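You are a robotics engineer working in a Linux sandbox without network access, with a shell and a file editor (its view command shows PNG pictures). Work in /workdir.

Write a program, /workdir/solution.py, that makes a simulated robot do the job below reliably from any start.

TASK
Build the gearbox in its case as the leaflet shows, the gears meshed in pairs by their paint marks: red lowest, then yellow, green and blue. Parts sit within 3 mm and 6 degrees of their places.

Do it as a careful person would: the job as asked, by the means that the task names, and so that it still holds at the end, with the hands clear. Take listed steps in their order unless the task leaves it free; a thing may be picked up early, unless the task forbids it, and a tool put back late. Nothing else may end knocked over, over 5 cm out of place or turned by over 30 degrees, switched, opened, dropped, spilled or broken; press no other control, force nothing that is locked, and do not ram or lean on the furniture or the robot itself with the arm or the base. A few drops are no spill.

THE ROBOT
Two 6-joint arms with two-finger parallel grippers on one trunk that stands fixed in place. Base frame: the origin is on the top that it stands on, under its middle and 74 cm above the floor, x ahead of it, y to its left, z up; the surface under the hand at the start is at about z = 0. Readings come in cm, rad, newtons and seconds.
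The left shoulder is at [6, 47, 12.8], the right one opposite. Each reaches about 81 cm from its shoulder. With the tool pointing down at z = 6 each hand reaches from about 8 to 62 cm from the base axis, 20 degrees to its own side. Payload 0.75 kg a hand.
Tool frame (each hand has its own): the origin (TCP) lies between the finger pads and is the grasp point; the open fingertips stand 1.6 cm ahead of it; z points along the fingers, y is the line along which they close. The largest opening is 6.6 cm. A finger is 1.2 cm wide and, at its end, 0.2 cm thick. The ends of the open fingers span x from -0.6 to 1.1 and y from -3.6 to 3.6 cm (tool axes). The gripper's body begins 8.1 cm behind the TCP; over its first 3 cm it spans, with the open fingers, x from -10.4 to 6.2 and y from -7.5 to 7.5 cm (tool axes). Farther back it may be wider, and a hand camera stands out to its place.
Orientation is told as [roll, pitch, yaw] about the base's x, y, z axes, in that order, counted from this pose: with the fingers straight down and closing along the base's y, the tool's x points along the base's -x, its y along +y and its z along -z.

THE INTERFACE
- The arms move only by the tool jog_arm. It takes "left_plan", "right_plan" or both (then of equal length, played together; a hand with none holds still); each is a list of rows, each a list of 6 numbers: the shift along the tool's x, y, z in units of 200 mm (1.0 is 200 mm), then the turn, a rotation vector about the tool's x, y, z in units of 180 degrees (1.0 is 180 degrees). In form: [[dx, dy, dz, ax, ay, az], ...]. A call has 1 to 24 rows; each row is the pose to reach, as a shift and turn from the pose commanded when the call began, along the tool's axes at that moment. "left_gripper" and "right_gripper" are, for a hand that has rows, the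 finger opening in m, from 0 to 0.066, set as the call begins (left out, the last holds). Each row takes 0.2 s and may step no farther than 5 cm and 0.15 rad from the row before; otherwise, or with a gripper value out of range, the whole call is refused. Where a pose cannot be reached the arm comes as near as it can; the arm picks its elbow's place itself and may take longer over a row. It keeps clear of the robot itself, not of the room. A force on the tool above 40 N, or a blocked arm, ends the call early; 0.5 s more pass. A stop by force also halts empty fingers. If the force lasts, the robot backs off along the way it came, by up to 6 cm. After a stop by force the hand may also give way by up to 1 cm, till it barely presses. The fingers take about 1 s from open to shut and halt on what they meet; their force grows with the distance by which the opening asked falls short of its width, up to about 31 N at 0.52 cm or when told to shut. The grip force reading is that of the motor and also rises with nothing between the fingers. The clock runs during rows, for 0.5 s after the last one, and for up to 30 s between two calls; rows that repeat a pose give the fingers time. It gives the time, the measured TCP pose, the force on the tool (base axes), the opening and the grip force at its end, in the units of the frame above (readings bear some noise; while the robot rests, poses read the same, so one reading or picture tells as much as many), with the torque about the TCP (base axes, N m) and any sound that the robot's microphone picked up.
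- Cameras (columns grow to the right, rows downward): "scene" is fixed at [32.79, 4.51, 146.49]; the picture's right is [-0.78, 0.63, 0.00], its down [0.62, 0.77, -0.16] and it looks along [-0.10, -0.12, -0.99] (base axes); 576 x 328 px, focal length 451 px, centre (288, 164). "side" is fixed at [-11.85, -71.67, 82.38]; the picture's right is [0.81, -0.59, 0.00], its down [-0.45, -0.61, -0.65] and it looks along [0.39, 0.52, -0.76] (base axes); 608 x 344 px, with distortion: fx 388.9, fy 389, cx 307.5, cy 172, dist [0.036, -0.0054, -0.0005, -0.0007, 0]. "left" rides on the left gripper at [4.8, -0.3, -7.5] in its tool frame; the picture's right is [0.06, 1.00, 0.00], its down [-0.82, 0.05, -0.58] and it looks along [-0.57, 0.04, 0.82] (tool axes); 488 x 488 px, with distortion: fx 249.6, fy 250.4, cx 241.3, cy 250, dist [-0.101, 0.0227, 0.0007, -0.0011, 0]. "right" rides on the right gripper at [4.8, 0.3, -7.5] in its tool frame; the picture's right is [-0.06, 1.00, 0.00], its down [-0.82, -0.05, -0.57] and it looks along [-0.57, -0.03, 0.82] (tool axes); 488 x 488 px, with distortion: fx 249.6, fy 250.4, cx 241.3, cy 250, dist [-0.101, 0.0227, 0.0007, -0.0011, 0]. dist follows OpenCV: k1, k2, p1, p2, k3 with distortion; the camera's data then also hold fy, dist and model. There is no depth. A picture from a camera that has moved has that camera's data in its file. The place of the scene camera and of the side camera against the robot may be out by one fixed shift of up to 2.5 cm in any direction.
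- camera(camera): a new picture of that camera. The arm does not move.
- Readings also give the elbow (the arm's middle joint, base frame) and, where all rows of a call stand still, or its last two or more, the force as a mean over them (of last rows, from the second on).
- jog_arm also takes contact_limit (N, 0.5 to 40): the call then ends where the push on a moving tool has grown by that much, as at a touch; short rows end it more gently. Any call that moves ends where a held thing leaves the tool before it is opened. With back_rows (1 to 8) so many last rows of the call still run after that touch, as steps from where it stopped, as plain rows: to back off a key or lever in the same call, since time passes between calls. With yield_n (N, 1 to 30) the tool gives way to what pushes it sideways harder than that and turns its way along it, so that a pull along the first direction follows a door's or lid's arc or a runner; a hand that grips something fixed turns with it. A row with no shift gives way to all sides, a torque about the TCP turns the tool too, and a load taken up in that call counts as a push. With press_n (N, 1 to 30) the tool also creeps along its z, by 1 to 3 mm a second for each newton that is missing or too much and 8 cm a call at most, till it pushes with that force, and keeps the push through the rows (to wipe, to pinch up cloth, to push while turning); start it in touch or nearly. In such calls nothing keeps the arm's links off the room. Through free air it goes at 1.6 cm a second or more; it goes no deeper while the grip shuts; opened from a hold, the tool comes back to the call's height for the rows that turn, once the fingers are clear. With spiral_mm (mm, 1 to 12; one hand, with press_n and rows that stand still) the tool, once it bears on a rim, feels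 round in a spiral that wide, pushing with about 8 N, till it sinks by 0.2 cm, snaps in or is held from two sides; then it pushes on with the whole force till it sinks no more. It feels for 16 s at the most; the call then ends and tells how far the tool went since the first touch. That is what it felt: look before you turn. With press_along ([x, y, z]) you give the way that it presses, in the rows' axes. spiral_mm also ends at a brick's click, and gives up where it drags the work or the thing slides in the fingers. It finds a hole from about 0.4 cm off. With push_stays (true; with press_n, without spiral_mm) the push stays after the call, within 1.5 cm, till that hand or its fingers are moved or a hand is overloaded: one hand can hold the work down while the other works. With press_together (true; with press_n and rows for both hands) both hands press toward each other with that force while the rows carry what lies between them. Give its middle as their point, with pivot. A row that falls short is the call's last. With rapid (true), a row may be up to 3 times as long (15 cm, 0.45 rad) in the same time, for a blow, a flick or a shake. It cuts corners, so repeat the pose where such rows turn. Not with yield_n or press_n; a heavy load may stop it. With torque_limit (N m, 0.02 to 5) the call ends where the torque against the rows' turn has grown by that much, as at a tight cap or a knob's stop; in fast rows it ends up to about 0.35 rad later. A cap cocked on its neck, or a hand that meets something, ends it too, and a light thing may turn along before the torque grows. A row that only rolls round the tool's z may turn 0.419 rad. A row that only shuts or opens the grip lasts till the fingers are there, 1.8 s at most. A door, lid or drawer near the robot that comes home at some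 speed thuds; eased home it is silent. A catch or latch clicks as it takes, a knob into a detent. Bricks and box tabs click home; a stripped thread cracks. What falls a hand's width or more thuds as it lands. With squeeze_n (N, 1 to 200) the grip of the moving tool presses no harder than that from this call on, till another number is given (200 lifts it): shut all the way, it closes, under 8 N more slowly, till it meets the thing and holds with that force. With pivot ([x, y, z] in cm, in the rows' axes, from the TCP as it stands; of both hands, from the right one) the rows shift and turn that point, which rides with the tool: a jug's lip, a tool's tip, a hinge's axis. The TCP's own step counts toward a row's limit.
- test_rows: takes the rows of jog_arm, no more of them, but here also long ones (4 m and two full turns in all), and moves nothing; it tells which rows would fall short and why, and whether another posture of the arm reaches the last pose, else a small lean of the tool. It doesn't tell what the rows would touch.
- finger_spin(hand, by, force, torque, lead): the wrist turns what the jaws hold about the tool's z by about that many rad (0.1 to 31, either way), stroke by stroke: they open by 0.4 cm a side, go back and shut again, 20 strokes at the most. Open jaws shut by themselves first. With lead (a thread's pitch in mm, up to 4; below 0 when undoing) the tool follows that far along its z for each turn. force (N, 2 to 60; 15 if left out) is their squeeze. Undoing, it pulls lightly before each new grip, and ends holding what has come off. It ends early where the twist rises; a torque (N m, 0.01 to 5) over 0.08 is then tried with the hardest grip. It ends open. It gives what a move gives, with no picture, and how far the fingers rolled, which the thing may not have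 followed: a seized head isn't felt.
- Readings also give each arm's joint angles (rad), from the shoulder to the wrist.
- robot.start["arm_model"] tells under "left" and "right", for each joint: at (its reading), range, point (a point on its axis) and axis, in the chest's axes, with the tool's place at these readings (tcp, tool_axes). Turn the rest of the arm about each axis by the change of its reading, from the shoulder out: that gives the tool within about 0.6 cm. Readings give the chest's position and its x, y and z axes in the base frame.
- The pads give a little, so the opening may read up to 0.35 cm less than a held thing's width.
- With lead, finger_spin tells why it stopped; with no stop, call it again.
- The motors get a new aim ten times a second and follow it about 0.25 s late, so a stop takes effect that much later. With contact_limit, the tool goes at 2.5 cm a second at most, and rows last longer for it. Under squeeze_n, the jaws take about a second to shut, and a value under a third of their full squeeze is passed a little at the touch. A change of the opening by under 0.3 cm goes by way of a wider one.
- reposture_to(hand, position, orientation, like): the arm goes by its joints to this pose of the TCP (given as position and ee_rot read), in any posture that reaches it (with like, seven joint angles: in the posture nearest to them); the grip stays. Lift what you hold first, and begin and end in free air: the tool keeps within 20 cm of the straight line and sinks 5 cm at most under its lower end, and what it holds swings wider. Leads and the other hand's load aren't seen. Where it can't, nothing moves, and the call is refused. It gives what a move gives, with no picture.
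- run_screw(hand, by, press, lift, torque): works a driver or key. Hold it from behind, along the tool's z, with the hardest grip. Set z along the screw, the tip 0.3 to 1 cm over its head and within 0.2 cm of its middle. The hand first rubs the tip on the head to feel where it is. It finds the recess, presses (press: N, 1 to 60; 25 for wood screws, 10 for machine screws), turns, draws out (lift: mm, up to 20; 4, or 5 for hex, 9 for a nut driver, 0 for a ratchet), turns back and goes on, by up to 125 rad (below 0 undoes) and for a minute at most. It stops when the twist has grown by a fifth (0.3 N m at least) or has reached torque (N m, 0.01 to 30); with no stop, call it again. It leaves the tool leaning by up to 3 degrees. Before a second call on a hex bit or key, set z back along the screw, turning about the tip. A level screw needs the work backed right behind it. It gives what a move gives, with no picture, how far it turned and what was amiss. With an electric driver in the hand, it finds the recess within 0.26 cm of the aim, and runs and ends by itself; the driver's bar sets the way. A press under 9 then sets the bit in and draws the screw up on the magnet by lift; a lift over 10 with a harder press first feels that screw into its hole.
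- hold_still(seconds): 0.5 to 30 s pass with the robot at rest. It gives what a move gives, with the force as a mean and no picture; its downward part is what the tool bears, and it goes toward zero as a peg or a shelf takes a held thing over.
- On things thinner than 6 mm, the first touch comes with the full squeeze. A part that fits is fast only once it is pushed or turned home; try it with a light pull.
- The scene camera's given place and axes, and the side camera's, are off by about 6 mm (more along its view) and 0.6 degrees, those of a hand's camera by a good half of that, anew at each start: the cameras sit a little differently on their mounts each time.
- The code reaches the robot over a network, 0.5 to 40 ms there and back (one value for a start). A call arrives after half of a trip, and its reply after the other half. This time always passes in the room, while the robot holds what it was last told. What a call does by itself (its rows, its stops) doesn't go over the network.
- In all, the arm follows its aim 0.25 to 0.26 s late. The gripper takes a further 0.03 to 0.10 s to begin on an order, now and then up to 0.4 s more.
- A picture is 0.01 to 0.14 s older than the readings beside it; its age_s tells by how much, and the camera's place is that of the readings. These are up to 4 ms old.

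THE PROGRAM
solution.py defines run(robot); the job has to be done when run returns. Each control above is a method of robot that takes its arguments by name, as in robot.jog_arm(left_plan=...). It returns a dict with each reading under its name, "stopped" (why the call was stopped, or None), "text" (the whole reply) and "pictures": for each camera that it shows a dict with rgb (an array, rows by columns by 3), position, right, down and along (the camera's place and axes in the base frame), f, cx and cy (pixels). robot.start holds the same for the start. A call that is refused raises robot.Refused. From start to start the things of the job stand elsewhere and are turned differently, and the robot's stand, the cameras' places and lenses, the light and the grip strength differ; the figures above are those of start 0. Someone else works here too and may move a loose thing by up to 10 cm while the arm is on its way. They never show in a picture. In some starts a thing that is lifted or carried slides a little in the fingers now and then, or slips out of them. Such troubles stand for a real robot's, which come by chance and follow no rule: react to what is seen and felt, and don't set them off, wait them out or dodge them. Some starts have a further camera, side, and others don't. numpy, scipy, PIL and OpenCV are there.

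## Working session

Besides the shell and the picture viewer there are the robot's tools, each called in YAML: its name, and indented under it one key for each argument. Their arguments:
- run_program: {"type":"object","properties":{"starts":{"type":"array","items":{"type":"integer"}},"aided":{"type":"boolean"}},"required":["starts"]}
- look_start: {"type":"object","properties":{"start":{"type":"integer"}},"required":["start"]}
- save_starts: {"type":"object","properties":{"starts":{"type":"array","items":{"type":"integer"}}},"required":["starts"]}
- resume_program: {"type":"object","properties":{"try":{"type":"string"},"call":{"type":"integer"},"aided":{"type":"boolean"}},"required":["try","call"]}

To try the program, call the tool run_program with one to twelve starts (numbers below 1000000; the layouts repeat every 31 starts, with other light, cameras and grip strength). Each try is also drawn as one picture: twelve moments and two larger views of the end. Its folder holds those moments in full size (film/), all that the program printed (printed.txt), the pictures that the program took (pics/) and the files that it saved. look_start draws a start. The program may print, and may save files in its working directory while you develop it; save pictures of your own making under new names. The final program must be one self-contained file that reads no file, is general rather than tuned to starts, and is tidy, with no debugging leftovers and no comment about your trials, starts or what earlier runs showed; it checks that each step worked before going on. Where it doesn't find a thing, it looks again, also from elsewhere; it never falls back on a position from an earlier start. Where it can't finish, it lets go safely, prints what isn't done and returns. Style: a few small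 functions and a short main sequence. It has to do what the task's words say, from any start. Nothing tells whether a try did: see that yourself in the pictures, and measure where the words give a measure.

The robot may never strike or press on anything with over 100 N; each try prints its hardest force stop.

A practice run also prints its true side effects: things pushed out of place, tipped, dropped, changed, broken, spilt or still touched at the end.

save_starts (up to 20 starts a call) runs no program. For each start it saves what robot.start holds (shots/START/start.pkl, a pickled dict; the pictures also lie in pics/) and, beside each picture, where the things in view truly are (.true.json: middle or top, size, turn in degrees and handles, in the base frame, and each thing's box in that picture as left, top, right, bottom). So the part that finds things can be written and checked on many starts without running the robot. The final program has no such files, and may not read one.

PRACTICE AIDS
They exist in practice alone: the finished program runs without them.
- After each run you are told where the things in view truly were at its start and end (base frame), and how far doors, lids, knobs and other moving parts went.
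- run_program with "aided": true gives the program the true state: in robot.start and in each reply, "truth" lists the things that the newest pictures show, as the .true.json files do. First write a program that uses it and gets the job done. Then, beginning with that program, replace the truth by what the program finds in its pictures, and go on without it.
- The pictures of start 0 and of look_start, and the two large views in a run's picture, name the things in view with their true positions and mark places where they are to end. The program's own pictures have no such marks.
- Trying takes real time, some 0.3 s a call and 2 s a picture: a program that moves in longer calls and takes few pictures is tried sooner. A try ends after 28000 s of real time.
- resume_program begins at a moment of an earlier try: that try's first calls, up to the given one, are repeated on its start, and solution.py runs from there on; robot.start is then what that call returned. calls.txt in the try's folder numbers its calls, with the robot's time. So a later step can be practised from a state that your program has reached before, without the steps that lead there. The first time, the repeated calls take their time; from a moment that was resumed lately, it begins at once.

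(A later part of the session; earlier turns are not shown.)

```bash
cd /workdir/dev; cat src/50_parts.py src/60_plan.py src/70_bench.py
```

```text
# ---------------------------------------------------------------- the parts

@dataclass
class Holder:
    """What a part is laid out on; its faces are in the part's frame."""
    lift: float
    radius: float
    top: float
    faces: list


@dataclass(eq=False)
class Part:
    """A part. Its frame has the origin in the middle of its foot, and z up."""
    name: str
    axis: tuple         # where it belongs in the case
    radius: float       # where the fingers take it
    height: float
    pinch: float        # how far above its foot they take it
    entry: float        # the height of its foot where it meets its pocket or shaft
    seat: float         # the height of its foot when it is home
    faces: list         # what locates it
    traits: list = ()   # what tells it from its like
    period: float = 0   # the turn after which it looks the same; 0 if it is round
    holder: Holder = None
    solids: list = None  # the upright cylinders it is made of: x, y, top and radius
    grips: list = None   # where it may be taken: x, y and the hand's yaw

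    def __post_init__(self):
        self.solids = np.array(self.solids or [(0, 0, self.height, self.radius)])
        self.grips = np.array(self.grips or [(0, 0, yaw) for yaw in YAWS])

    def points(self):
        return np.vstack([[x, y, z] + radius * np.vstack([spokes(8), spokes(4) / 3]) for x, y, top, radius in self.solids
                          for z in np.arange(0, top, 2.5)])


YAWS = np.radians(np.arange(-180, 180, 10))
BLOCK = Holder(0.4, 4.3, 3.0, [slab("yellow", 7, 6, shift(2.6 * Z), 0.9)])
BLOCK_BLOB = ring("yellow", -9, 3.7, 2.6, margin=1.2)
REST = Holder(1.4, 3.0, 0.3, [slab("blue", 4.6, 4.6, shift(-1.1 * Z), 0.6, 0.5), ridge()])
LEAFLET_SLOPE = np.pi / 3
LEAFLET = slab("light", 30, 42, shift(0.5 * Z) @ turn(1, -LEAFLET_SLOPE) @ shift(15 * X), 2.5)
PLATE_BORES = np.array([DRUM_AXIS, INPUT_AXIS, OUTPUT_AXIS]) - DRUM_AXIS
PLATE_MIDDLE = np.array([-4.1, -0.5])


def bearing(name, axis, radius, seal):
    return Part(name + " ball bearing", axis, radius, 1.1, 0.95, BOSS_TOP, POCKET_FLOOR, [ring("red", *seal, 1.1)])


def shaft(name, axis, radius, length, steel):
    body = shade(scatter(0, 0.3, np.linspace(7, length - 1, 30), 30)[0], scatter(2, 2.5, 2.6, 30)[0], steel)
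    return Part(name + " shaft", axis, radius, length, length - 2.5, 5.2, 1.8,
                [ring("plain", -1, radius - 0.04, length)], [body], np.pi, BLOCK)


def gear(colour, level, on, count, paint, steel):
    radius = (count + 1.5) / 10
    body = shade(scatter(1.4, radius - 0.3, 1.4, 30)[0], scatter(radius + 0.7, radius + 1, 0, 30)[0], steel)
    return Part(f"{colour} marked {on.name.split()[0]} gear", on.axis, radius, 1.4, 0.8, on.seat + on.height, 5.2 + 1.7 * level,
                [bore(colour, paint, 1.7)], [ring(colour, paint, 1.25, 1.66), teeth(radius, count, 1.5), body],
                2 * np.pi / count)


def washer(name, on, inner, outer):
    return Part(name + " shaft washer", on.axis, outer, 0.2, 0.22, on.seat + on.height, 12.0,
                [ring("yellow", inner, outer, 0.15)], [], np.pi, REST, grips=[(0, 0, yaw) for yaw in YAWS if abs(np.cos(yaw)) < 0.4])


BEARINGS = [bearing("small", INPUT_AXIS, 1.75, (1.08, 1.43)), bearing("large", OUTPUT_AXIS, 2.0, (1.175, 1.67))]
SHAFTS = [shaft("input", INPUT_AXIS, 0.75, 13.2, 1), shaft("output", OUTPUT_AXIS, 0.85, 12.0, -1)]
GEAR_PAIRS = [[gear(colour, level, SHAFTS[0], 16 + 3 * level, 0.895, 1), gear(colour, level, SHAFTS[1], 28 - 3 * level, 0.96, -1)]
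              for level, colour in enumerate(HUES)]
WASHERS = [washer("small", SHAFTS[0], 0.75, 1.365), washer("large", SHAFTS[1], 0.85, 1.46)]
DRUM = Part("selector drum", DRUM_AXIS, 1.9, 10.2, 7.6, BOSS_TOP, 3.7, [ring("light", 0.6, 1.55, 8.6, 0.35, sign=-1)],
            solids=[(0, 0, 8.5, 1.9), (0, 0, 10.2, 0.6)])
PLATE = Part("bearing plate", DRUM_AXIS, 1.53, 0.9, 0.65, 15.0, 12.2,
             [ring("yellow", outer - 0.36, outer, 0.8, centre=hole) for hole, outer in zip(PLATE_BORES, (0.92, 1.07, 1.17))],
             period=2 * np.pi, solids=[(x, y, 0.9, 1.7) for x, y in PLATE_BORES],
             grips=[(*hole, heading(hole - PLATE_MIDDLE) + flip + off)
                    for hole in PLATE_BORES for flip in (0, np.pi) for off in (-0.15, 0, 0.15)])
SPARE_BLOCK = Part("empty block", None, 0, 0, 0, 0, 0, [ring("light", -1, 0.55, 2.6, 0.7, sign=-1)], [], np.pi, BLOCK)
STEPS = [BEARINGS, SHAFTS, *GEAR_PAIRS, WASHERS, [DRUM], [PLATE]]
PARTS = [part for number, step in enumerate(STEPS) for part in (step[::-1] if number % 2 else step)]


def groups(places, apart):
    """For each place, the number of the first place that lies near it."""
    places = np.reshape(places, (-1, 3))
    return np.array([np.argmax(norm((places - place)[:, :2], axis=1) < apart) for place in places], int)


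def appraise(view, part, place, reach):
    """How well the part, as it is laid out, fits near this place; and its pose."""
    faces = [*part.faces, *part.traits, *(part.holder.faces if part.holder else [])]
    return best_pose([view], faces, shift(place), [reach, reach, 0, 0, 0, part.period / 2], tries=40 + 20 * int(part.period))


def finds_of(views, part):
    """The likeness and pose of the part at each place where the views may show it."""
    face, reach = (BLOCK_BLOB, 1.2) if part.holder is BLOCK else ([*part.traits, *part.faces][0], 0.4)
    lift = part.holder.lift if part.holder else 0
    places = np.vstack([face.candidates(view, np.r_[view.tool[:2, 3], lift], 24) for view in views])
    group = groups(places, 2)
    for place in (np.median(places[group == k], 0) for k in set(group)):
        witnesses = [view for view in views if view.shows(place + part.faces[0].points) > 0.9]
        witnesses.sort(key=lambda view: norm((view.pose[:3, 3] - place) * [1.5, 1.5, 1]))
        fits = [appraise(view, part, place, reach) for view in witnesses[:4]]
        if fits:
            yield np.mean(sorted(score for score, _ in fits)[-3:]), max(fits, key=lambda fit: fit[0])[1]


def find_parts(views, parts):
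    """Gives each part the place that suits it best, no place twice."""
    finds = [(row, *find) for row, part in enumerate(parts) for find in finds_of(views, part) if find[0] > 0.3]
    finds.sort(key=lambda find: find[1])
    scores, poses = np.zeros((len(parts), len(finds))), {}
    for (row, score, pose), spot in zip(finds, groups([pose[:3, 3] for *_, pose in finds], 3)):
        scores[row, spot], poses[row, spot] = score - 0.3, pose
    return {parts[pair[0]]: poses[pair] for pair in zip(*linear_sum_assignment(-scores)) if pair in poses}


def find_leaflet(views, case):
    frame = case @ shift(20 * X)
    witnesses = sorted(views, key=lambda view: -view.shows(apply(frame, LEAFLET.points)))[:16]
    return best_pose(witnesses, [LEAFLET], frame, [9, 20, 0, 0, 0, 0.35], tries=250)

# ---------------------------------------------------------------- planning

LEANS = np.arange(-9, 10) * 0.1


def post(arm, inward, radius, height, lean=0.0):
    """A pose round the arm's own shoulder, inward being the bearing toward the other arm."""
    bearing = -inward * np.sign(arm.shoulder[1])
    return flat(*arm.shoulder[:2], bearing) @ shift([radius, 0, height]) @ hand(0.0, lean)


def hand_points(width):
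    """Points over the outside of the hand at this opening, in the tool's frame."""
    points = []
    for back in (0, 0.6, 1.4, 2.4, 3.6, 4.5, 5.3, 6.1, 7.0):
        half, thick = min(0.5 + 0.5 * back, 3.0), min(0.2 + 0.56 * back, 3.0)
        points += [(max(0.25 - 0.05 * back, 0) + x * half, side * (width / 2 + y * thick), 1.6 - back)
                   for x in (-1, 0, 1) for y in (0.1, 1) for side in (1, -1)]
    for x0, x1, half, z in ((-3.4, 2.6, 7.7, -8.1), (3.9, 6.3, 1.3, -6.9), (-10.6, -6, 2.3, -9.4)):
        points += itertools.product(np.linspace(x0, x1, int(x1 - x0) + 1), np.linspace(-half, half, int(2 * half) + 1), [z])
    return np.vstack([points] + [4 * spokes(16) - back * Z for back in (13, 16, 19, 22)])


def column(place, radius, top, hollow=-np.inf):
    """An obstacle (a function that tells how far points are from it): an upright cylinder or tube."""
    def gap(x, y, z):
        away = np.sqrt((x - float(place[0])) ** 2 + (y - float(place[1])) ** 2)
        return np.maximum(np.maximum(hollow - away, away - float(radius)), z - float(top))
    return gap


def wall(case):
    """The case's wall as an obstacle."""
    corners = apply(case, np.c_[RIM, RIM[:, 0]]) - case[:3, 3]
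    bearings, radii = heading(corners.T), norm(RIM, axis=1)

    def gap(x, y, z):
        x, y = x - float(case[0, 3]), y - float(case[1, 3])
        beside = np.sqrt(x * x + y * y) - np.interp(np.arctan2(y, x), bearings, radii, period=2 * np.pi)
        return np.maximum(np.abs(beside) - 0.45, z - RIM_TOP)
    return gap


def tent(pose):
    """The leaflet, folded like a tent, as an obstacle."""
    def gap(x, y, z):
        ahead, aside = (a * x + b * y + c for a, b, _, c in inv(pose)[:2].tolist())
        slope = (np.abs(ahead - 15) - 15.6) * float(np.sin(LEAFLET_SLOPE)) + z * float(np.cos(LEAFLET_SLOPE))
        return np.maximum(np.maximum(slope, z - 27), np.abs(aside) - 21.4)
    return gap


def gaps(poses, points, obstacles):
    """For each pose, how far the nearest of the tool's points is from the table and from each obstacle."""
    x, y, z = np.moveaxis(apply(poses, points), -1, 0).astype(np.float32, "C")
    return np.stack([z.min(-1)] + [gap(x, y, z).min(-1) for gap in obstacles], -1)


def pose_costs(arm, poses, points, obstacles, least=0.0, rise=0.0):
    """How cramped each pose is; infinite where the hand cannot reach it and rise from it, or collides."""
    slack = np.minimum(arm.slack(poses), arm.slack(shift(rise * Z) @ poses))
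    cost = np.full(slack.shape, np.inf)
    room = gaps(poses[slack > 0], points, obstacles) - least
    cost[slack > 0] = np.where(room.min(-1) > 0, 2 * np.exp(-2 * np.abs(room[:, 1:])).sum(-1), np.inf)
    return cost + np.exp(-8 * np.abs(slack))


def cheapest(cost):
    return np.unravel_index(np.argmin(cost), cost.shape)


def joint_path(arm, stations, step):
    """Rows along straight joint moves through the stations."""
    path = []
    for a, b in zip(stations, stations[1:]):
        poses = arm.forward(np.linspace(a, b, 11))
        moves = between(poses[:-1], poses[1:])
        count = int(10 * max(norm(moves[:, :3], axis=1).max() / step, norm(moves[:, 3:], axis=1).max() / 0.11)) + 1
        path += list(np.linspace(a, b, count + 1)[1:]) + [b]


def raised(arm, pose, by):
    """A pose that much higher, drawn in toward the shoulder as far as the reach demands."""
    inward = (arm.shoulder - pose[:3, 3]) * [1, 1, 0]
    poses = shift(by * Z + np.linspace(0, 0.4, 21)[:, None] * inward) @ pose
    return poses[np.argmax(np.minimum(arm.slack(poses), -0.04))]


def travel(arm, goal, obstacles):
    """Goes to the goal by the lowest way that keeps clear of the obstacles."""
    points = np.vstack([hand_points(arm.width)] + ([apply(arm.held, arm.part.points())] if arm.part else []))
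    ends = np.array([arm.pose, goal])
    needed = np.minimum(gaps(ends, points, obstacles).min(0) - 0.15, 1.5)
    best = (-np.inf, None)
    rises = sorted(itertools.product((0, 3, 6, 10, 15, 21), repeat=2), key=sum)
    for detour, rise in itertools.product((0, 0.3, 0.5, 0.7), rises):
        ways = [raised(arm, flat(*chance.normal(0, detour * by, 2)) @ end, by) for end, by in zip(ends, rise) if by]
        stations = [arm.pose, *ways, goal]
        path = joint_path(arm, arm.inverse(np.array(stations)), 2.5 if arm.part else 3.3)
        spare = np.min(gaps(arm.forward(np.vstack([path, (path[1:] + path[:-1]) / 2])), points, obstacles) - needed)
        if spare > best[0] and all(arm.slack(way) > -0.05 for way in ways):
            best = spare, path
        if best[0] >= 0:
            break
    if best[0] < -0.7:
        raise Trouble("there is no clear way for the arm")
    arm.follow(best[1])


def viewpoint(arm, target, distance, obstacles, yaw=None, spread=0.0):
    """A clear pose from which the hand's camera looks down on the target, about that far off and at that yaw."""
    yaw = heading(target - arm.shoulder) if yaw is None else yaw
    yaws, leans, rays, extras = np.meshgrid(yaw + np.arange(-5, 6) * 0.3, np.arange(-3, 4) * 0.2,
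                                            (0.15, 0.3, 0.5), (0, 3, 7, 12, 20), indexing="ij")
    sight = np.stack([-np.sin(rays), 0 * rays, np.cos(rays)], -1)
    poses = shift(target) @ hand(yaws, leans) @ shift(-arm.mount[:3, 3] - (distance + extras)[..., None] * sight)
    cost = 2 * (rays - leans) ** 2 + 0.7 * np.abs(yaws - yaw) + 0.08 * extras + spread * rays + 0.7 * np.abs(leans)
    cost[arm.slack(poses) < 0.02] = np.inf
    for batch in np.array_split(np.argsort(cost, axis=None), 20):
        options = poses.reshape(-1, 4, 4)[batch]
        total = cost.flat[batch] + pose_costs(arm, options, hand_points(6.6), obstacles, least=1.5)
        if np.isfinite(total.min()):
            return options[total.argmin()]
    raise Trouble("there is no place to look from")


# ---------------------------------------------------------------- the workplace

UNKNOWN_THINGS = column([0, 0], 200, 15)
CALIBRATION_VIEWS = ((0, 27), (0.9, 20), (1.8, 24), (2.7, 19), (0.2, 17), (-0.9, 24), (-1.8, 19), (-2.7, 22))
SURVEY_POSTS = np.array([(bearing, 21, 29, 0) for bearing in (-0.3, 0.3, 0.9, 1.5)]
                        + [(bearing, 37, 30, 0) for bearing in (1.35, 1.0, 0.65, 0.3, -0.05)]
                        + [(bearing, 49, 30, -0.22) for bearing in (0, 0.3, 0.55, 0.8, 1.1)])


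class Bench:
    """The arms, and what is known of the things before them."""

    def __init__(self, robot):
        self.robot, self.arms = robot, [Arm(robot, side) for side in ("left", "right")]
        self.fixtures = [column([0, 0], 6, 100)]
        self.fixtures += [column(arm.shoulder, *size) for arm in self.arms for size in ((11.5, 8.2), (9.5, 19))]
        self.case, self.places, self.holders, self.built = None, {}, {}, []

    def home(self, part):
        return self.case @ flat(*part.axis, z=part.seat)

    def obstacles(self, but=None):
        found = self.fixtures + ([] if self.places else [UNKNOWN_THINGS])
        for part, pose in self.holders.items():
            found.append(column(pose[:3, 3], part.holder.radius, part.holder.top))
        for part, pose in self.places.items():
            sideways = norm(pose[:2, 2])
            for x, y, top, radius in part.solids if part is not but else ():
                ends = apply(pose, [[x, y, z] for z in np.linspace(top, 0, int(1 + sideways * top / 2))])
                found += [column(end, radius, end[2] + sideways * radius) for end in ends]
        return found

    def park(self, arm):
        rest = post(arm, 0.1, 26, 24)
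        if norm((arm.pose - rest)[:3, 3]) > 3:
            travel(arm, rest, self.obstacles())

    def go(self, arm, goal):
        """Takes an arm to a pose, once the other is out of its way."""
        self.park(self.arms[arm is self.arms[0]])
        travel(arm, goal, self.obstacles())


def calibrate(bench):
    """Finds the case and, by looking at it from many sides, where the hands and their cameras truly are."""
    for arm in bench.arms:
        bench.park(arm)
    scene = View(bench.robot.camera(camera="scene")["pictures"]["scene"])
    rough = search_outline(scene, polygon(RIM, RIM_TOP, 0.3), [35, 0], 40, 0.3, np.arange(-np.pi, np.pi, 0.08))[1]
    case, sightings = None, []
    for arm in sorted(bench.arms, key=lambda arm: norm(arm.shoulder - rough[:3, 3])):
        for roll, distance in CALIBRATION_VIEWS:
            middle = apply(rough if case is None else case, [1, 0, RIM_TOP])
            bench.go(arm, viewpoint(arm, middle, distance, bench.obstacles(), heading(middle - arm.shoulder) + roll, spread=2))
            view = arm.look()
            pose, points, holes = match_bolt_holes(dark_holes(view, middle, 18), case)
            if len(points) >= (7 if case is None else 5):
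                sightings.append(Sighting(view, points, view.project(holes)))
                case, = adjust(bench.arms, [(pose if case is None else case, sightings)], 5)
    views = [sighting.view for sighting in sightings]
    if min(sum(view.arm is arm for view in views) for arm in bench.arms) < 4:
        raise Trouble("the case was not found")
    for reach in (3, 1.5):
        case, = adjust(bench.arms, [(case, [Match(view, case, CASE_OUTLINE, reach, GREY, 8) for view in views])], 0.4)
    for arm in bench.arms:
        arm.white = white_of([view for view in views if view.arm is arm], case)
    bench.case = case
    bench.fixtures += [wall(case)] + [column(clamp, 1.3, clamp[2]) for clamp in apply(case, CLAMPS)]


def look_around(bench):
    """Pictures of the whole table, each time from somewhat different places."""
    views = []
    for arm in bench.arms:
        arm.grip(6.6)
        for place in SURVEY_POSTS + chance.uniform(-1, 1, 4) * [0.08, 1, 0, 0]:
            bench.go(arm, post(arm, *place))
            views.append(arm.look())
    return views


def take_stock(bench, views):
    """Notes where the parts lie that are not built in yet."""
    loose = find_parts(views, [part for part in PARTS + [SPARE_BLOCK] if part not in bench.built])
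    bench.places = {**loose, **{part: bench.home(part) for part in bench.built}}
    bench.holders.update({part: pose for part, pose in loose.items() if part.holder})


@dataclass
class Move:
    """A way to carry a part: the arm, its grasp in the part's frame, and the pose in which the part ends."""
    cost: float
    arm: Arm
    grasp: np.ndarray
    goal: np.ndarray


def opening(part):
    return min(2 * part.radius + (2.2 if part.holder or part is DRUM else 1.2), 6.6)


def best_move(bench, part, place, goal, rise):
    """The least cramped move from a place to a goal; a round part may turn about the upright on its way."""
    corner = 0.5 * (np.cos(LEANS) + np.abs(np.sin(LEANS)) - 1)
    pinches = shift((part.pinch + corner)[:, None] * Z) @ hand(0, LEANS) @ shift(-PINCH)
    grips = np.array([flat(*grip) for grip in part.grips])
    turns_freely = part is not PLATE and goal[2, 2] > 0.9
    ends = turn(2, YAWS) if turns_freely else grips
    linked = np.zeros((len(grips), len(ends))) if turns_freely else np.where(np.eye(len(grips)), 0, np.inf)
    picks, puts, obstacles = place @ grips[:, None] @ pinches, goal @ ends[:, None] @ pinches, bench.obstacles(part)
    moves = []
    for arm in bench.arms:
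        pick = pose_costs(arm, picks, hand_points(opening(part)), obstacles, rise=3.5) + 5 * np.abs(picks[..., 2, 1])
        put = pose_costs(arm, puts, hand_points(2 * part.radius + 0.7), obstacles, rise=rise)
        first, last = arm.inverse(picks)[:, None, :, 5], arm.inverse(puts)[..., 5]
        cost = pick[:, None] + put + linked[..., None] + 2 * LEANS ** 2 + 0.1 * (np.abs(first) + np.abs(first - last))
        grip, end, lean = cheapest(cost)
        moves.append(Move(cost.min(), arm, grips[grip] @ pinches[lean], goal @ ends[end] @ inv(grips[grip])))
    return min(moves, key=lambda move: move.cost)


def free_spots(bench, part, count):
    """Some poses on the table, within both arms' reach, where the part has room."""
    spots = shift(chance.uniform([12, -25, 0], [42, 25, 0], (400, 3))) @ turn(2, chance.uniform(-np.pi, np.pi, 400))
    room = gaps(spots, part.points(), bench.obstacles(part) + [column(bench.case[:3, 3], 10, 9)])[:, 1:].min(1)
    return spots[np.argsort(-np.minimum(room, 4))[:count]]


def plan(bench, part):
    """The move that takes a part home, or else to a place from where it can be taken home; and whether it goes home."""
    place, home, rise = bench.places[part], bench.home(part), part.entry - part.seat + 1.3
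    direct = best_move(bench, part, place, home, rise)
    options = [(direct.cost, direct)]
    for spot in free_spots(bench, part, 30) if direct.cost > 7 and not part.holder else ():
        relay = best_move(bench, part, place, spot, 3.5)
        options.append((4 + relay.cost + best_move(bench, part, spot, home, rise).cost, relay))
    cost, move = min(options, key=lambda option: option[0])
    if np.isinf(cost):
        raise Trouble("no hand can take it to its place")
    return move, move is direct
```

```bash
cd /workdir/dev; cat src/80_work.py; cat spy.py wrap.py
```

```text
# ---------------------------------------------------------------- handling

SEEN, HOVER = 0.42, 1.1
FEELING_OFFSETS = np.vstack([np.zeros((2, 3)), 0.25 * spokes(4)])


def locate(view, part, pose, reach, tilt=0.0):
    """Corrects a part's pose across the line of sight and, from its apparent size, along it; also gives its likeness."""
    mark = apply(pose, part.faces[0].points.mean(0))
    if part.height > 5:
        frame, spread = shift(mark), [reach, reach, 0, 0, 0, 0]
    else:
        sight = inv(view.tool)[:3, :3] @ (mark - view.pose[:3, 3])
        frame = shift(mark - view.tool[:3, 3]) @ view.tool @ turn(1, np.arctan2(sight[0], sight[2]))
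        spread = [reach, reach, 0.8, 0, tilt, 0]
    if part is PLATE:
        pose = best_pose([view], part.faces, shift(mark), [reach, reach, 0, 0, 0, 0.12], shift(-mark) @ pose)[1]
        spread[:2] = 0.1, 0.1
    return best_pose([view], part.faces, frame, spread, inv(frame) @ pose, tries=200)


def measure(view, part, pose):
    """Locates a part that may have pivoted between the fingers."""
    level, pose = locate(view, part, pose, 0.6)
    tilted, other = locate(view, part, pose, 0.15, 0.3)
    return (tilted, other) if tilted > level + 0.01 else (level, pose)


def check_hold(arm):
    """Measures how the part lies in the fingers now, as it may have slid."""
    part = arm.part
    if abs(arm.width + 0.08 - 2 * part.radius) > 0.4:
        raise Trouble("it is not in the fingers")
    view = arm.look()
    if part.height > 5:
        arm.held[1, 3] = 0
        return
    likeness, pose = measure(view, part, view.tool @ arm.held)
    if likeness < SEEN:
        raise Trouble("it is not to be seen in the fingers")
    arm.held = inv(view.tool) @ pose


def sits_home(view, part, goal):
    likeness, seen = measure(view, part, goal)
    mark = part.faces[0].points.mean(0)
    sight = apply(goal, mark) - view.pose[:3, 3]
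    aside = norm(np.cross(apply(seen, mark) - apply(goal, mark), sight)) / norm(sight)
    cocked = part in BEARINGS and norm(seen[:2, 2]) > 0.06
    return likeness > SEEN and aside < 0.4 and not cocked


def close_on(bench, arm, part):
    arm.grip(0)
    arm.part, arm.held = part, inv(arm.pose) @ bench.places.pop(part)


def pick(bench, part, move):
    """Comes down on the part in steps, seeing after each that it is still there, and lifts it."""
    arm = move.arm
    bench.go(arm, raised(arm, bench.places[part] @ move.grasp, 5))
    arm.grip(opening(part))
    for above in (part.height - part.pinch + 1.0, 0, None):
        likeness, bench.places[part] = locate(arm.look(), part, bench.places[part], 0.8)
        if likeness < SEEN:
            raise Trouble("it is no longer where it was")
        if above is not None:
            arm.settle(shift(above * Z) @ bench.places[part] @ move.grasp, within=0.25 if above else 0.12)
    close_on(bench, arm, part)
    check_hold(arm)
    arm.line(shift(4 * Z) @ arm.pose, 0.9)


def sink(arm, goal, patience):
    """Lowers the held part, stirring and twisting it where it catches; returns how far above the goal it stays."""
    foot, stuck = (arm.pose @ arm.held)[:3, 3], 0
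    entry = foot[2] - HOVER
    while foot[2] > goal[2] + 0.08 + 0.1 * stuck and stuck <= patience:
        entering = foot[2] > entry - 0.5
        aimed = (arm.forward(arm.aim + arm.offsets - arm.sag) @ arm.held)[2, 3]
        target = max(foot[2] - (0.55 + 0.1 * stuck if entering or stuck else 1.1), goal[2] - 0.4)
        step = np.r_[np.clip(goal - foot, -0.3, 0.3)[:2] * 0.6 * entering, target - aimed]
        swing = (0.015 if arm.part is PLATE else 0.06) * min(stuck, 3)
        arm.stir(arm.inverse(shift(step) @ arm.forward(arm.aim + arm.offsets)) - arm.offsets, 0.33 + 0.1 * stuck, swing)
        before, foot = foot, (arm.pose @ arm.held)[:3, 3]
        stuck = stuck + 1 if foot[2] > before[2] - 0.15 else 0
    arm.follow(arm.joints[None])
    return foot[2] - goal[2]


def let_go(bench, arm, place):
    bench.places[arm.part] = place
    arm.part = None
    arm.grip(arm.width + 0.8)


def set_down(bench, arm, goal):
    bench.go(arm, raised(arm, goal @ inv(arm.held), 3.5))
    arm.settle(shift(HOVER * Z) @ goal @ inv(arm.held), within=0.25)
    sink(arm, goal[:3, 3] - 0.2 * Z, 1)
    let_go(bench, arm, goal)
    arm.line(shift(3.5 * Z) @ arm.pose)


def fit(bench, part, move):
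    """Feels the held part onto its shaft or into its pocket, lets go and sees that it is home."""
    arm, hover = move.arm, shift((part.entry - part.seat + HOVER) * Z) @ move.goal
    bench.go(arm, raised(arm, hover @ inv(arm.held), 2))
    for offset in FEELING_OFFSETS:
        check_hold(arm)
        arm.settle(shift(offset) @ hover @ inv(arm.held), arm.held[:3, 3])
        home = sink(arm, move.goal[:3, 3] + offset, 3) < 0.45
        if home:
            let_go(bench, arm, arm.pose @ arm.held)
            home = sits_home(arm.look(), part, move.goal)
            if not home:
                close_on(bench, arm, part)
        arm.line(shift((part.entry + 1.2 - (arm.pose @ arm.held)[2, 3]) * Z) @ arm.pose)
        if home:
            bench.places[part] = move.goal
            bench.built.append(part)
            return
    raise Trouble("it does not go home")


def empty_hands(bench):
    """Puts down whatever a hand still holds."""
    for arm in bench.arms:
        if arm.part and arm.width < 0.5:
            arm.part = None
        if arm.part:
            spots = free_spots(bench, arm.part, 200)
            costs = pose_costs(arm, spots @ inv(arm.held), hand_points(6.6), bench.obstacles(), least=-0.3, rise=3.5)
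            set_down(bench, arm, spots[costs.argmin()])


def install(bench, part):
    for _ in range(5):
        try:
            if part not in bench.places:
                take_stock(bench, look_around(bench))
            if part not in bench.places:
                raise Trouble("it is nowhere to be seen")
            move, goes_home = plan(bench, part)
            pick(bench, part, move)
            if goes_home:
                return fit(bench, part, move)
            set_down(bench, move.arm, move.goal)
        except Trouble as trouble:
            print(f"The {part.name}: {trouble}.")
            empty_hands(bench)
            bench.places.pop(part, None)
    raise Trouble(f"the {part.name} could not be fitted")


def run(robot):
    bench = Bench(robot)
    try:
        calibrate(bench)
        views = look_around(bench)
        bench.fixtures.append(tent(find_leaflet(views, bench.case)[1]))
        take_stock(bench, views)
        for part in PARTS:
            install(bench, part)
        print("The gearbox is built.")
    except Trouble as trouble:
        print(f"Stopped, as {trouble}. Not built in:", ", ".join(part.name for part in PARTS if part not in bench.built))
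    for arm in bench.arms:
        bench.park(arm)


# ---- development logging (wrappers only)
def _ab(n): return ''.join(w[0] for w in n.replace('marked ', '').split())
_S = dict(bench=None, part=None, stage='')
def _say(*a): print(f"[{ROBOT.n} {getattr(ROBOT, 'last', {}).get('clock', 0):.0f}s]", *a)
def _true(part=None):
    t = ROBOT.truth((part or _S['part']).name)
    return f"T{t['centre']} tilt {t['tilt']} z{t['foot_top_z']}" if t else ''
def _spy(name, after=None, before=None, owner=None, stage=None):
    f = getattr(owner, name) if owner else globals()[name]
    def g(*a, **k):
        old = _S['stage']; _S['stage'] = stage or old
        if before: before(*a, **k)
        try: r = f(*a, **k)
        finally: _S['stage'] = old
        if after: after(r, *a, **k)
        return r
    setattr(owner, name, g) if owner else globals().__setitem__(name, g)
def _state():
    b = _S['bench']
    return dict(case=b.case, arms=[dict(offsets=a.offsets.copy(), mount_error=a.mount_error.copy(), white=a.white, sag=a.sag.copy(), aim=a.aim.copy(), held=a.held) for a in b.arms],
                places={p.name: q for p, q in b.places.items()}, holders={p.name: q for p, q in b.holders.items()}, built=[p.name for p in b.built], leaflet=_S.get('leaflet'))
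def _install(b, p):
    _S.update(part=p, bench=b); ROBOT.tag(begin=p.name, state=_state()); _say('=====', p.name, _true())
_spy('calibrate', lambda r, b: _say('case', b.case[:2, 3]), lambda b: _S.update(bench=b), stage='case')
_spy('look_around', stage='survey'); _spy('pick', stage='hover'); _spy('close_on', stage='closed'); _spy('fit', stage='fit')
_spy('find_leaflet', lambda r, *a: (_S.update(leaflet=r[1]), _say('leaflet', round(r[0], 2))))
_spy('look', lambda r, arm: ROBOT.tag(tag=_S['stage'] if arm.part or _S['stage'] != 'fit' else 'after', part=_S['part'] and _S['part'].name, state=_state()), owner=Arm)
_spy('install', lambda r, b, p: _say('DONE', _ab(p.name), _true()), _install)
_spy('take_stock', lambda r, b, *a: _say('stock; off:', [(_ab(p.name), b.places[p][:3, 3] if p in b.places else None) for p in PARTS if p not in b.places or ROBOT.truth(p.name) and norm(b.places[p][:2, 3] - ROBOT.truth(p.name)['centre'][:2]) > (4.5 if p is PLATE else 1.8)]))
_spy('plan', lambda r, *a: _say('plan', r[0].arm.side, 'lean %.1f roll %.1f cost %.1f' % (np.arcsin(r[0].grasp[2, 0]), r[0].arm.inverse(r[0].goal @ r[0].grasp)[5], r[0].cost), 'home' if r[1] else 'RELAY'))
def _bp(r, views, faces, frame, spread, inner=np.eye(4), tries=0):
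    if _S['stage'] in ('hover', 'closed', 'fit'): print('      see', _S['stage'], round(r[0], 2), between(frame, r[1] @ inv(inner))[np.array(spread) > 0])
_spy('best_pose', _bp)
_spy('settle', lambda r, arm, goal, point=PINCH, within=0: _say('  settle', ROBOT.n - _S['n'] - 1, apply(arm.pose, point) - apply(goal, point), _true()), lambda *a, **k: _S.update(n=ROBOT.n), Arm)
_spy('stir', lambda r, arm, *a: arm.part and _S.setdefault('zs', []).append((arm.pose @ arm.held)[2, 3]), owner=Arm)
_spy('grip', lambda r, arm, w: w == 0 and _say('  closed', arm.width, _true()), owner=Arm)
_spy('sink', lambda r, arm, goal, *a: _say('  sink', np.array(_S['zs']) - goal[2], _true()), lambda *a: _S.update(zs=[]))
class _Abort(Exception): pass
def _eh(b):
    _S['troubles'] = _S.get('troubles', 0) + 1
    if _S['troubles'] >= 3: raise _Abort()
_spy('empty_hands', None, _eh)


class Logged:
    def __init__(s, robot):
        s.robot, s.start, s.Refused, s.log, s.n = robot, robot.start, robot.Refused, [dict(call='start', r=robot.start)], 0
    def __getattr__(s, name):
        def call(**kw):
            r = getattr(s.robot, name)(**kw); s.n += 1
            s.log.append(dict(call=name, kw=kw, r=r))
            if name != 'camera': s.last = r
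            return r
        return call
    def tag(s, **kw): s.log[-1].update(kw)
    def truth(s, name):
        for l in s.log[::-1]:
            for t in l['r'].get('truth', []):
                if t['name'] == name: return t
_run = run
def run(robot):
    import pickle
    global ROBOT
    np.set_printoptions(precision=2, suppress=True, linewidth=200)
    ROBOT = Logged(robot)
    import contextlib
    try:
        with open('out.txt', 'w') as f, contextlib.redirect_stdout(f): _run(ROBOT)
    except _Abort: pass
    finally: pickle.dump(ROBOT.log, open('log.pkl', 'wb'))
```

```bash
cd /workdir; ls; ls runs | tail -40; cat dev/views.py dev/common.py dev/ed.py dev/tr.py dev/det.py dev/show.py dev/slide.py dev/store.py; ls runs/019_start32 runs/019_start32/film
```

```text
dev
pics
runs
shots
solution.py
start0
014_start61
015_start31
015_start32
015_start34
015_start38
015_start39
015_start45
016_start31
016_start32
016_start39
017_start32
017_start38
017_start39
017_start45
017_start47
017_start50
018_start32
018_start34
018_start38
018_start39
018_start45
018_start47
018_start50
018_start61
019_start31
019_start32
019_start33
019_start34
019_start35
019_start37
019_start38
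019_start39
019_start45
019_start47
019_start50
019_start61
020_start33
020_start34
020_start35
020_start39
"""collect(runs, pred) -> cached list of views"""
from show import *
import os
def collect(run):
    p=f'/tmp/views_{run}.pkl'
    L=log(run); out=[]
    for i,l in enumerate(L):
        if l['call']=='camera' and l.get('part') and l.get('tag') not in ('survey','case',None): 
            v=view_at(run,i); v.run=run; out.append(v)
    return out
def runs(pat): return sorted(os.path.basename(p) for p in glob.glob('/workdir/runs/'+pat) if os.path.exists(p+'/log.pkl'))
def stored(name):
    V=pickle.load(open(f'/tmp/w/{name}.pkl','rb'))
    for v in V: v.part=P[v.part]; v.rgb=v.rgb.astype(np.float32)
    return V
import json,glob,pickle,numpy as np
def truth(s):
    T={}
    for f in glob.glob(f'/workdir/shots/{s}/pics/*.true.json'):
        for t in json.load(open(f))['things']:
            T[t['name']]=t
    return T
def start(s): return pickle.load(open(f'/workdir/shots/{s}/start.pkl','rb'))
import cv2
np.set_printoptions(precision=3,suppress=True,linewidth=200)
def proj(p,X):
    d=np.asarray(X,float)-p['position']; z=d@p['along']; x=(d@p['right'])/z; y=(d@p['down'])/z
    k=p.get('dist',np.zeros(5)); r=x*x+y*y; g=1+k[0]*r+k[1]*r*r
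    x,y=x*g+2*k[2]*x*y+k[3]*(r+2*x*x),y*g+k[2]*(r+2*y*y)+2*k[3]*x*y
    return np.stack([p['cx']+p['f']*x,p['cy']+p.get('fy',p['f'])*y],-1)
def log(run): return pickle.load(open(sorted(glob.glob(f'/workdir/runs/{run}*/log.pkl'),key=len)[0],'rb'))
def mont(ims,cols,out='/workdir/pics/a.png',labels=None):
    h=max(i.shape[0] for i in ims);w=max(i.shape[1] for i in ims)
    ims=[cv2.copyMakeBorder(np.ascontiguousarray(i),0,h-i.shape[0],0,w-i.shape[1],0) for i in ims]
    if labels is not None:
        for i,l in zip(ims,labels): cv2.putText(i,str(l),(2,12),0,0.45,(255,255,0),1)
    while len(ims)%cols: ims.append(np.zeros_like(ims[0]))
    cv2.imwrite(out,np.vstack([np.hstack(ims[i:i+cols]) for i in range(0,len(ims),cols)])[...,::-1])
def crop(im,u,half,sc):
    M=np.array([[sc,0,-(u[0]-half)*sc],[0,sc,-(u[1]-half)*sc]],float)
    return cv2.warpAffine(im,M,(int(2*half*sc),)*2,flags=cv2.INTER_CUBIC)
def plot(panels,out='/workdir/pics/a.png',W=1500,H=190):
    ims=[]
    for name,ys in panels:
        im=np.full((H,W,3),255,np.uint8); lo=min(np.nanmin(y) for y in ys); hi=max(np.nanmax(y) for y in ys)+1e-9; n=max(len(y) for y in ys)
        fy=lambda v:int(H-8-(v-lo)/(hi-lo)*(H-16)); fx=lambda k:int(45+k*(W-55)/n)
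        st=10**np.floor(np.log10((hi-lo)/3)); st*= 1 if (hi-lo)/st<9 else 2 if (hi-lo)/st<18 else 5
        for v in np.arange(np.ceil(lo/st)*st,hi,st): cv2.line(im,(40,fy(v)),(W,fy(v)),(220,220,220)); cv2.putText(im,f'{v:.3g}',(0,fy(v)+4),0,0.4,(0,0,0))
        for k in range(0,n,10): cv2.line(im,(fx(k),0),(fx(k),H),(220,220,220)); cv2.putText(im,str(k),(fx(k),H-2),0,0.3,(0,0,0))
        for y,c in zip(ys,[(200,0,0),(0,120,255),(0,160,0),(160,0,160)]):
            p=np.array([(fx(k),fy(v)) for k,v in enumerate(y) if np.isfinite(v)]); cv2.polylines(im,[p],False,c)
            for u in p: cv2.circle(im,tuple(map(int,u)),2,c,-1)
        cv2.putText(im,name,(50,14),0,0.5,(0,0,0)); cv2.line(im,(0,0),(W,0),(0,0,0)); ims.append(im)
    cv2.imwrite(out,np.vstack(ims))
def sub(f,old,new,count=1):
    p='/workdir/dev/'+f if '/' in f or not f[0].isdigit() else [x for x in __import__('glob').glob(f'/workdir/dev/src/{f}*')][0]
    s=open(p).read(); assert old in s,(f,old); open(p,'w').write(s.replace(old,new,count))
def span(f,a,b,new):
    p='/workdir/dev/'+f if '/' in f or not f[0].isdigit() else [x for x in __import__('glob').glob(f'/workdir/dev/src/{f}*')][0]
    s=open(p).read(); i=s.index(a); j=s.index(b,i) if b else len(s); open(p,'w').write(s[:i]+new+s[j:])
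"""tr.py RUNPAT [context lines] [max troubles]: troubles with context"""
import sys,glob,re
n=int(sys.argv[2]) if len(sys.argv)>2 else 0; mx=int(sys.argv[3]) if len(sys.argv)>3 else 9
for d in sorted(glob.glob('/workdir/runs/'+sys.argv[1]+'*')):
    try: L=open(d+'/out.txt').read().split('\n')
    except OSError: continue
    print('==',d.split('/')[-1]); k=0; last=-1
    for i,l in enumerate(L):
        if l[:1] not in '[ ' :
            for x in L[max(i-n,last+1):i+1]: print(re.sub(r'; the commanded pose.*| \(the readings.*|stopped in ','',x)[:170])
            last=i; k+=1
            if k>=mx: break
"""det.py RUN a b: held part relative to its home per call (radial, tangential, z), joint lag, force, truth."""
from common import *; import sys, sol as S
class R: pass
L=log(sys.argv[1]); a,b=int(sys.argv[2]),int(sys.argv[3]); r=R(); r.start=L[0]['r']; arms={s:S.Arm(r,s) for s in ('left','right')}
P={p.name:p for p in S.PARTS}; st=None; T={}
for i,l in enumerate(L[:b+1]):
    for t in l['r'].get('truth',[]): T[t['name']]=t
    if 'state' in l: st=l['state']
    if 'begin' in l: part=P[l['begin']]
    if l['call']=='camera' and i>=a: print(i,'camera',l.get('tag'))
    if l['call']!='jog_arm': continue
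    kw=dict(l['kw']); s='left' if 'left_plan' in kw else 'right'; p=np.array(kw.pop(s+'_plan')); A=arms[s]; r=l['r']; A.read(r)
    stopped=r['stopped'] or 'out of reach' in r['text']
    aim=A.inverse(A.forward(A.aim)@S.twist(p[-1]*S.ROW_UNITS)); A.aim=A.motors if stopped else aim
    if i<a: continue
    k=st['arms'][s=='right']; A.offsets=k['offsets']; held=k['held'] if k['held'] is not None else np.eye(4)
    home=st['case']@S.flat(*part.axis,z=part.seat); Rr=S.turn(2,A.joints[0])[:3,:3]
    t=T.get(part.name)
    print(i,len(p),'rel',np.round(((A.pose@held)[:3,3]-home[:3,3])@Rr,2),'aim',np.round(((A.forward(aim+A.offsets)@held)[:3,3]-home[:3,3])@Rr,2),'lag',np.round((aim-A.motors)*1000).astype(int),'F',np.round(r[s+'_wrist_force']@Rr).astype(int),t['centre'],t['tilt'],kw or '',[x[:230] for x in r['text'].split('\n') if not x.startswith(('left_','right_','chest','clock','left joints','right joints','stops so','done','moved'))] if stopped else '', A.motors if stopped or i==a else '')
"""show.py RUN:i ... : raw pictures with the finger mask outline and the model's points."""
from common import *; import sol as S, sys
class R: pass
P={p.name:p for p in S.PARTS}
_L={}
def view_at(run,i):
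    if run not in _L: _L.clear(); _L[run]=log(run)
    L=_L[run]; l=L[i]; r=R(); r.start=L[0]['r']; s=l['kw']['camera']; a=S.Arm(r,s)
    a.read([x for x in L[:i] if x['call']!='camera'][-1]['r']); k=l['state']['arms'][s=='right']
    a.offsets,a.mount_error,a.white,a.held=k['offsets'],k['mount_error'],k['white'],k['held']
    v=S.View(l['r']['pictures'][s],a); v.raw=l['r']['pictures'][s]['rgb']; v.state=l['state']; v.part=P.get(l['part']); v.tag=l['tag']; v.i=i
    v.truth={t['name']:t for x in L[:i+1] for t in x['r'].get('truth',[])}
    return v
def draw(v,pts=None,sc=1,box=(44,0,400)):
    im=v.raw.copy(); m=np.isnan(v.rgb[...,0]).astype(np.uint8); im[(cv2.dilate(m,np.ones((3,3)))-m)>0]=(0,255,255)
    x,y,w=box; im=cv2.resize(im[y:y+w,x:x+w],None,fx=sc,fy=sc,interpolation=cv2.INTER_CUBIC)
    if pts is not None:
        for u in (v.project(pts)-[x,y]+.5)*sc-.5: cv2.circle(im,tuple(np.round(u).astype(int).tolist()),1,(0,255,0),-1)
    return im
if __name__=='__main__':
    ims=[];lab=[]
    for a in sys.argv[1:]:
        run,ii=a.split(':')
        for i in ii.split(','):
            v=view_at(run,int(i)); ims.append(draw(v)); lab.append(f'{run} {i} {v.tag}')
    mont(ims,min(4,len(ims)),labels=lab)
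"""slide.py RUNPAT: jumps of the true part pose in the tool frame between calls, and drops"""
from views import *
for run in runs(sys.argv[1]+'*'):
    L=log(run); r=R(); r.start=L[0]['r']; arms={s:S.Arm(r,s) for s in ('left','right')}; T={}; prev=None; hold=False; out=[]; ff=[]; n=0
    for i,l in enumerate(L):
        seen={t['name']:t for t in l['r'].get('truth',[])}; T.update(seen)
        if 'state' in l: st=l['state']
        if 'begin' in l: part=P[l['begin']]
        if l['call']!='jog_arm': continue
        kw=l['kw']; s='left' if 'left_plan' in kw else 'right'; A=arms[s]; A.read(l['r'])
        if s+'_gripper' in kw: hold=kw[s+'_gripper']==0 and A.width>0.5; prev=None; k0=i; n+=hold
        if not hold or part.name not in seen: continue
        A.offsets=st['arms'][s=='right']['offsets']; t=seen[part.name]; c=S.apply(S.inv(A.pose),np.array(t['centre'])); ff.append(l['r'][s+'_finger_force'])
        rows=len(kw[s+'_plan'])
        if prev is not None and (np.linalg.norm(c-prev[0])>float(sys.argv[2]) or abs(t['tilt']-prev[1])>4) and (len(sys.argv)>3 or rows!=8 or l['r']['stopped']):
            out.append(f"   {i}(+{i-k0}) {part.name[:20]} rows {rows} d {np.round(c-prev[0],1)} tilt {prev[1]}>{t['tilt']} foot {t['foot_top_z'][0]} w {A.width} {(l['r']['stopped'] or '')[11:56]}")
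        prev=c,t['tilt']
        if l['r']['stopped'] and 'left the tool' in l['r']['stopped']: hold=False
    print(run,'grip',np.median(ff),'holds',n); print('\n'.join(out[:7]))
"""store.py name runpat[,runpat] word[,word]"""
from views import *
out=[]
for pat in sys.argv[2].split(','):
  for run in runs(pat+'*'):
    out+=[v for v in collect(run) if any(w in v.part.name for w in sys.argv[3].split(','))]
for v in out: v.part=v.part.name; v.arm.robot=None; v.rgb=v.rgb.astype(np.float16)
pickle.dump(out,open(f'/tmp/w/{sys.argv[1]}.pkl','wb')); print(len(out))
runs/019_start32:
calls.txt
film
film.png
log.pkl
out.txt
pics
printed.txt
solution.py

runs/019_start32/film:
00_0s.png
01_30s.png
02_74s.png
03_110s.png
04_190s.png
05_266s.png
06_420s.png
07_579s.png
08_753s.png
09_882s.png
10_1031s.png
11_1168s.png
```

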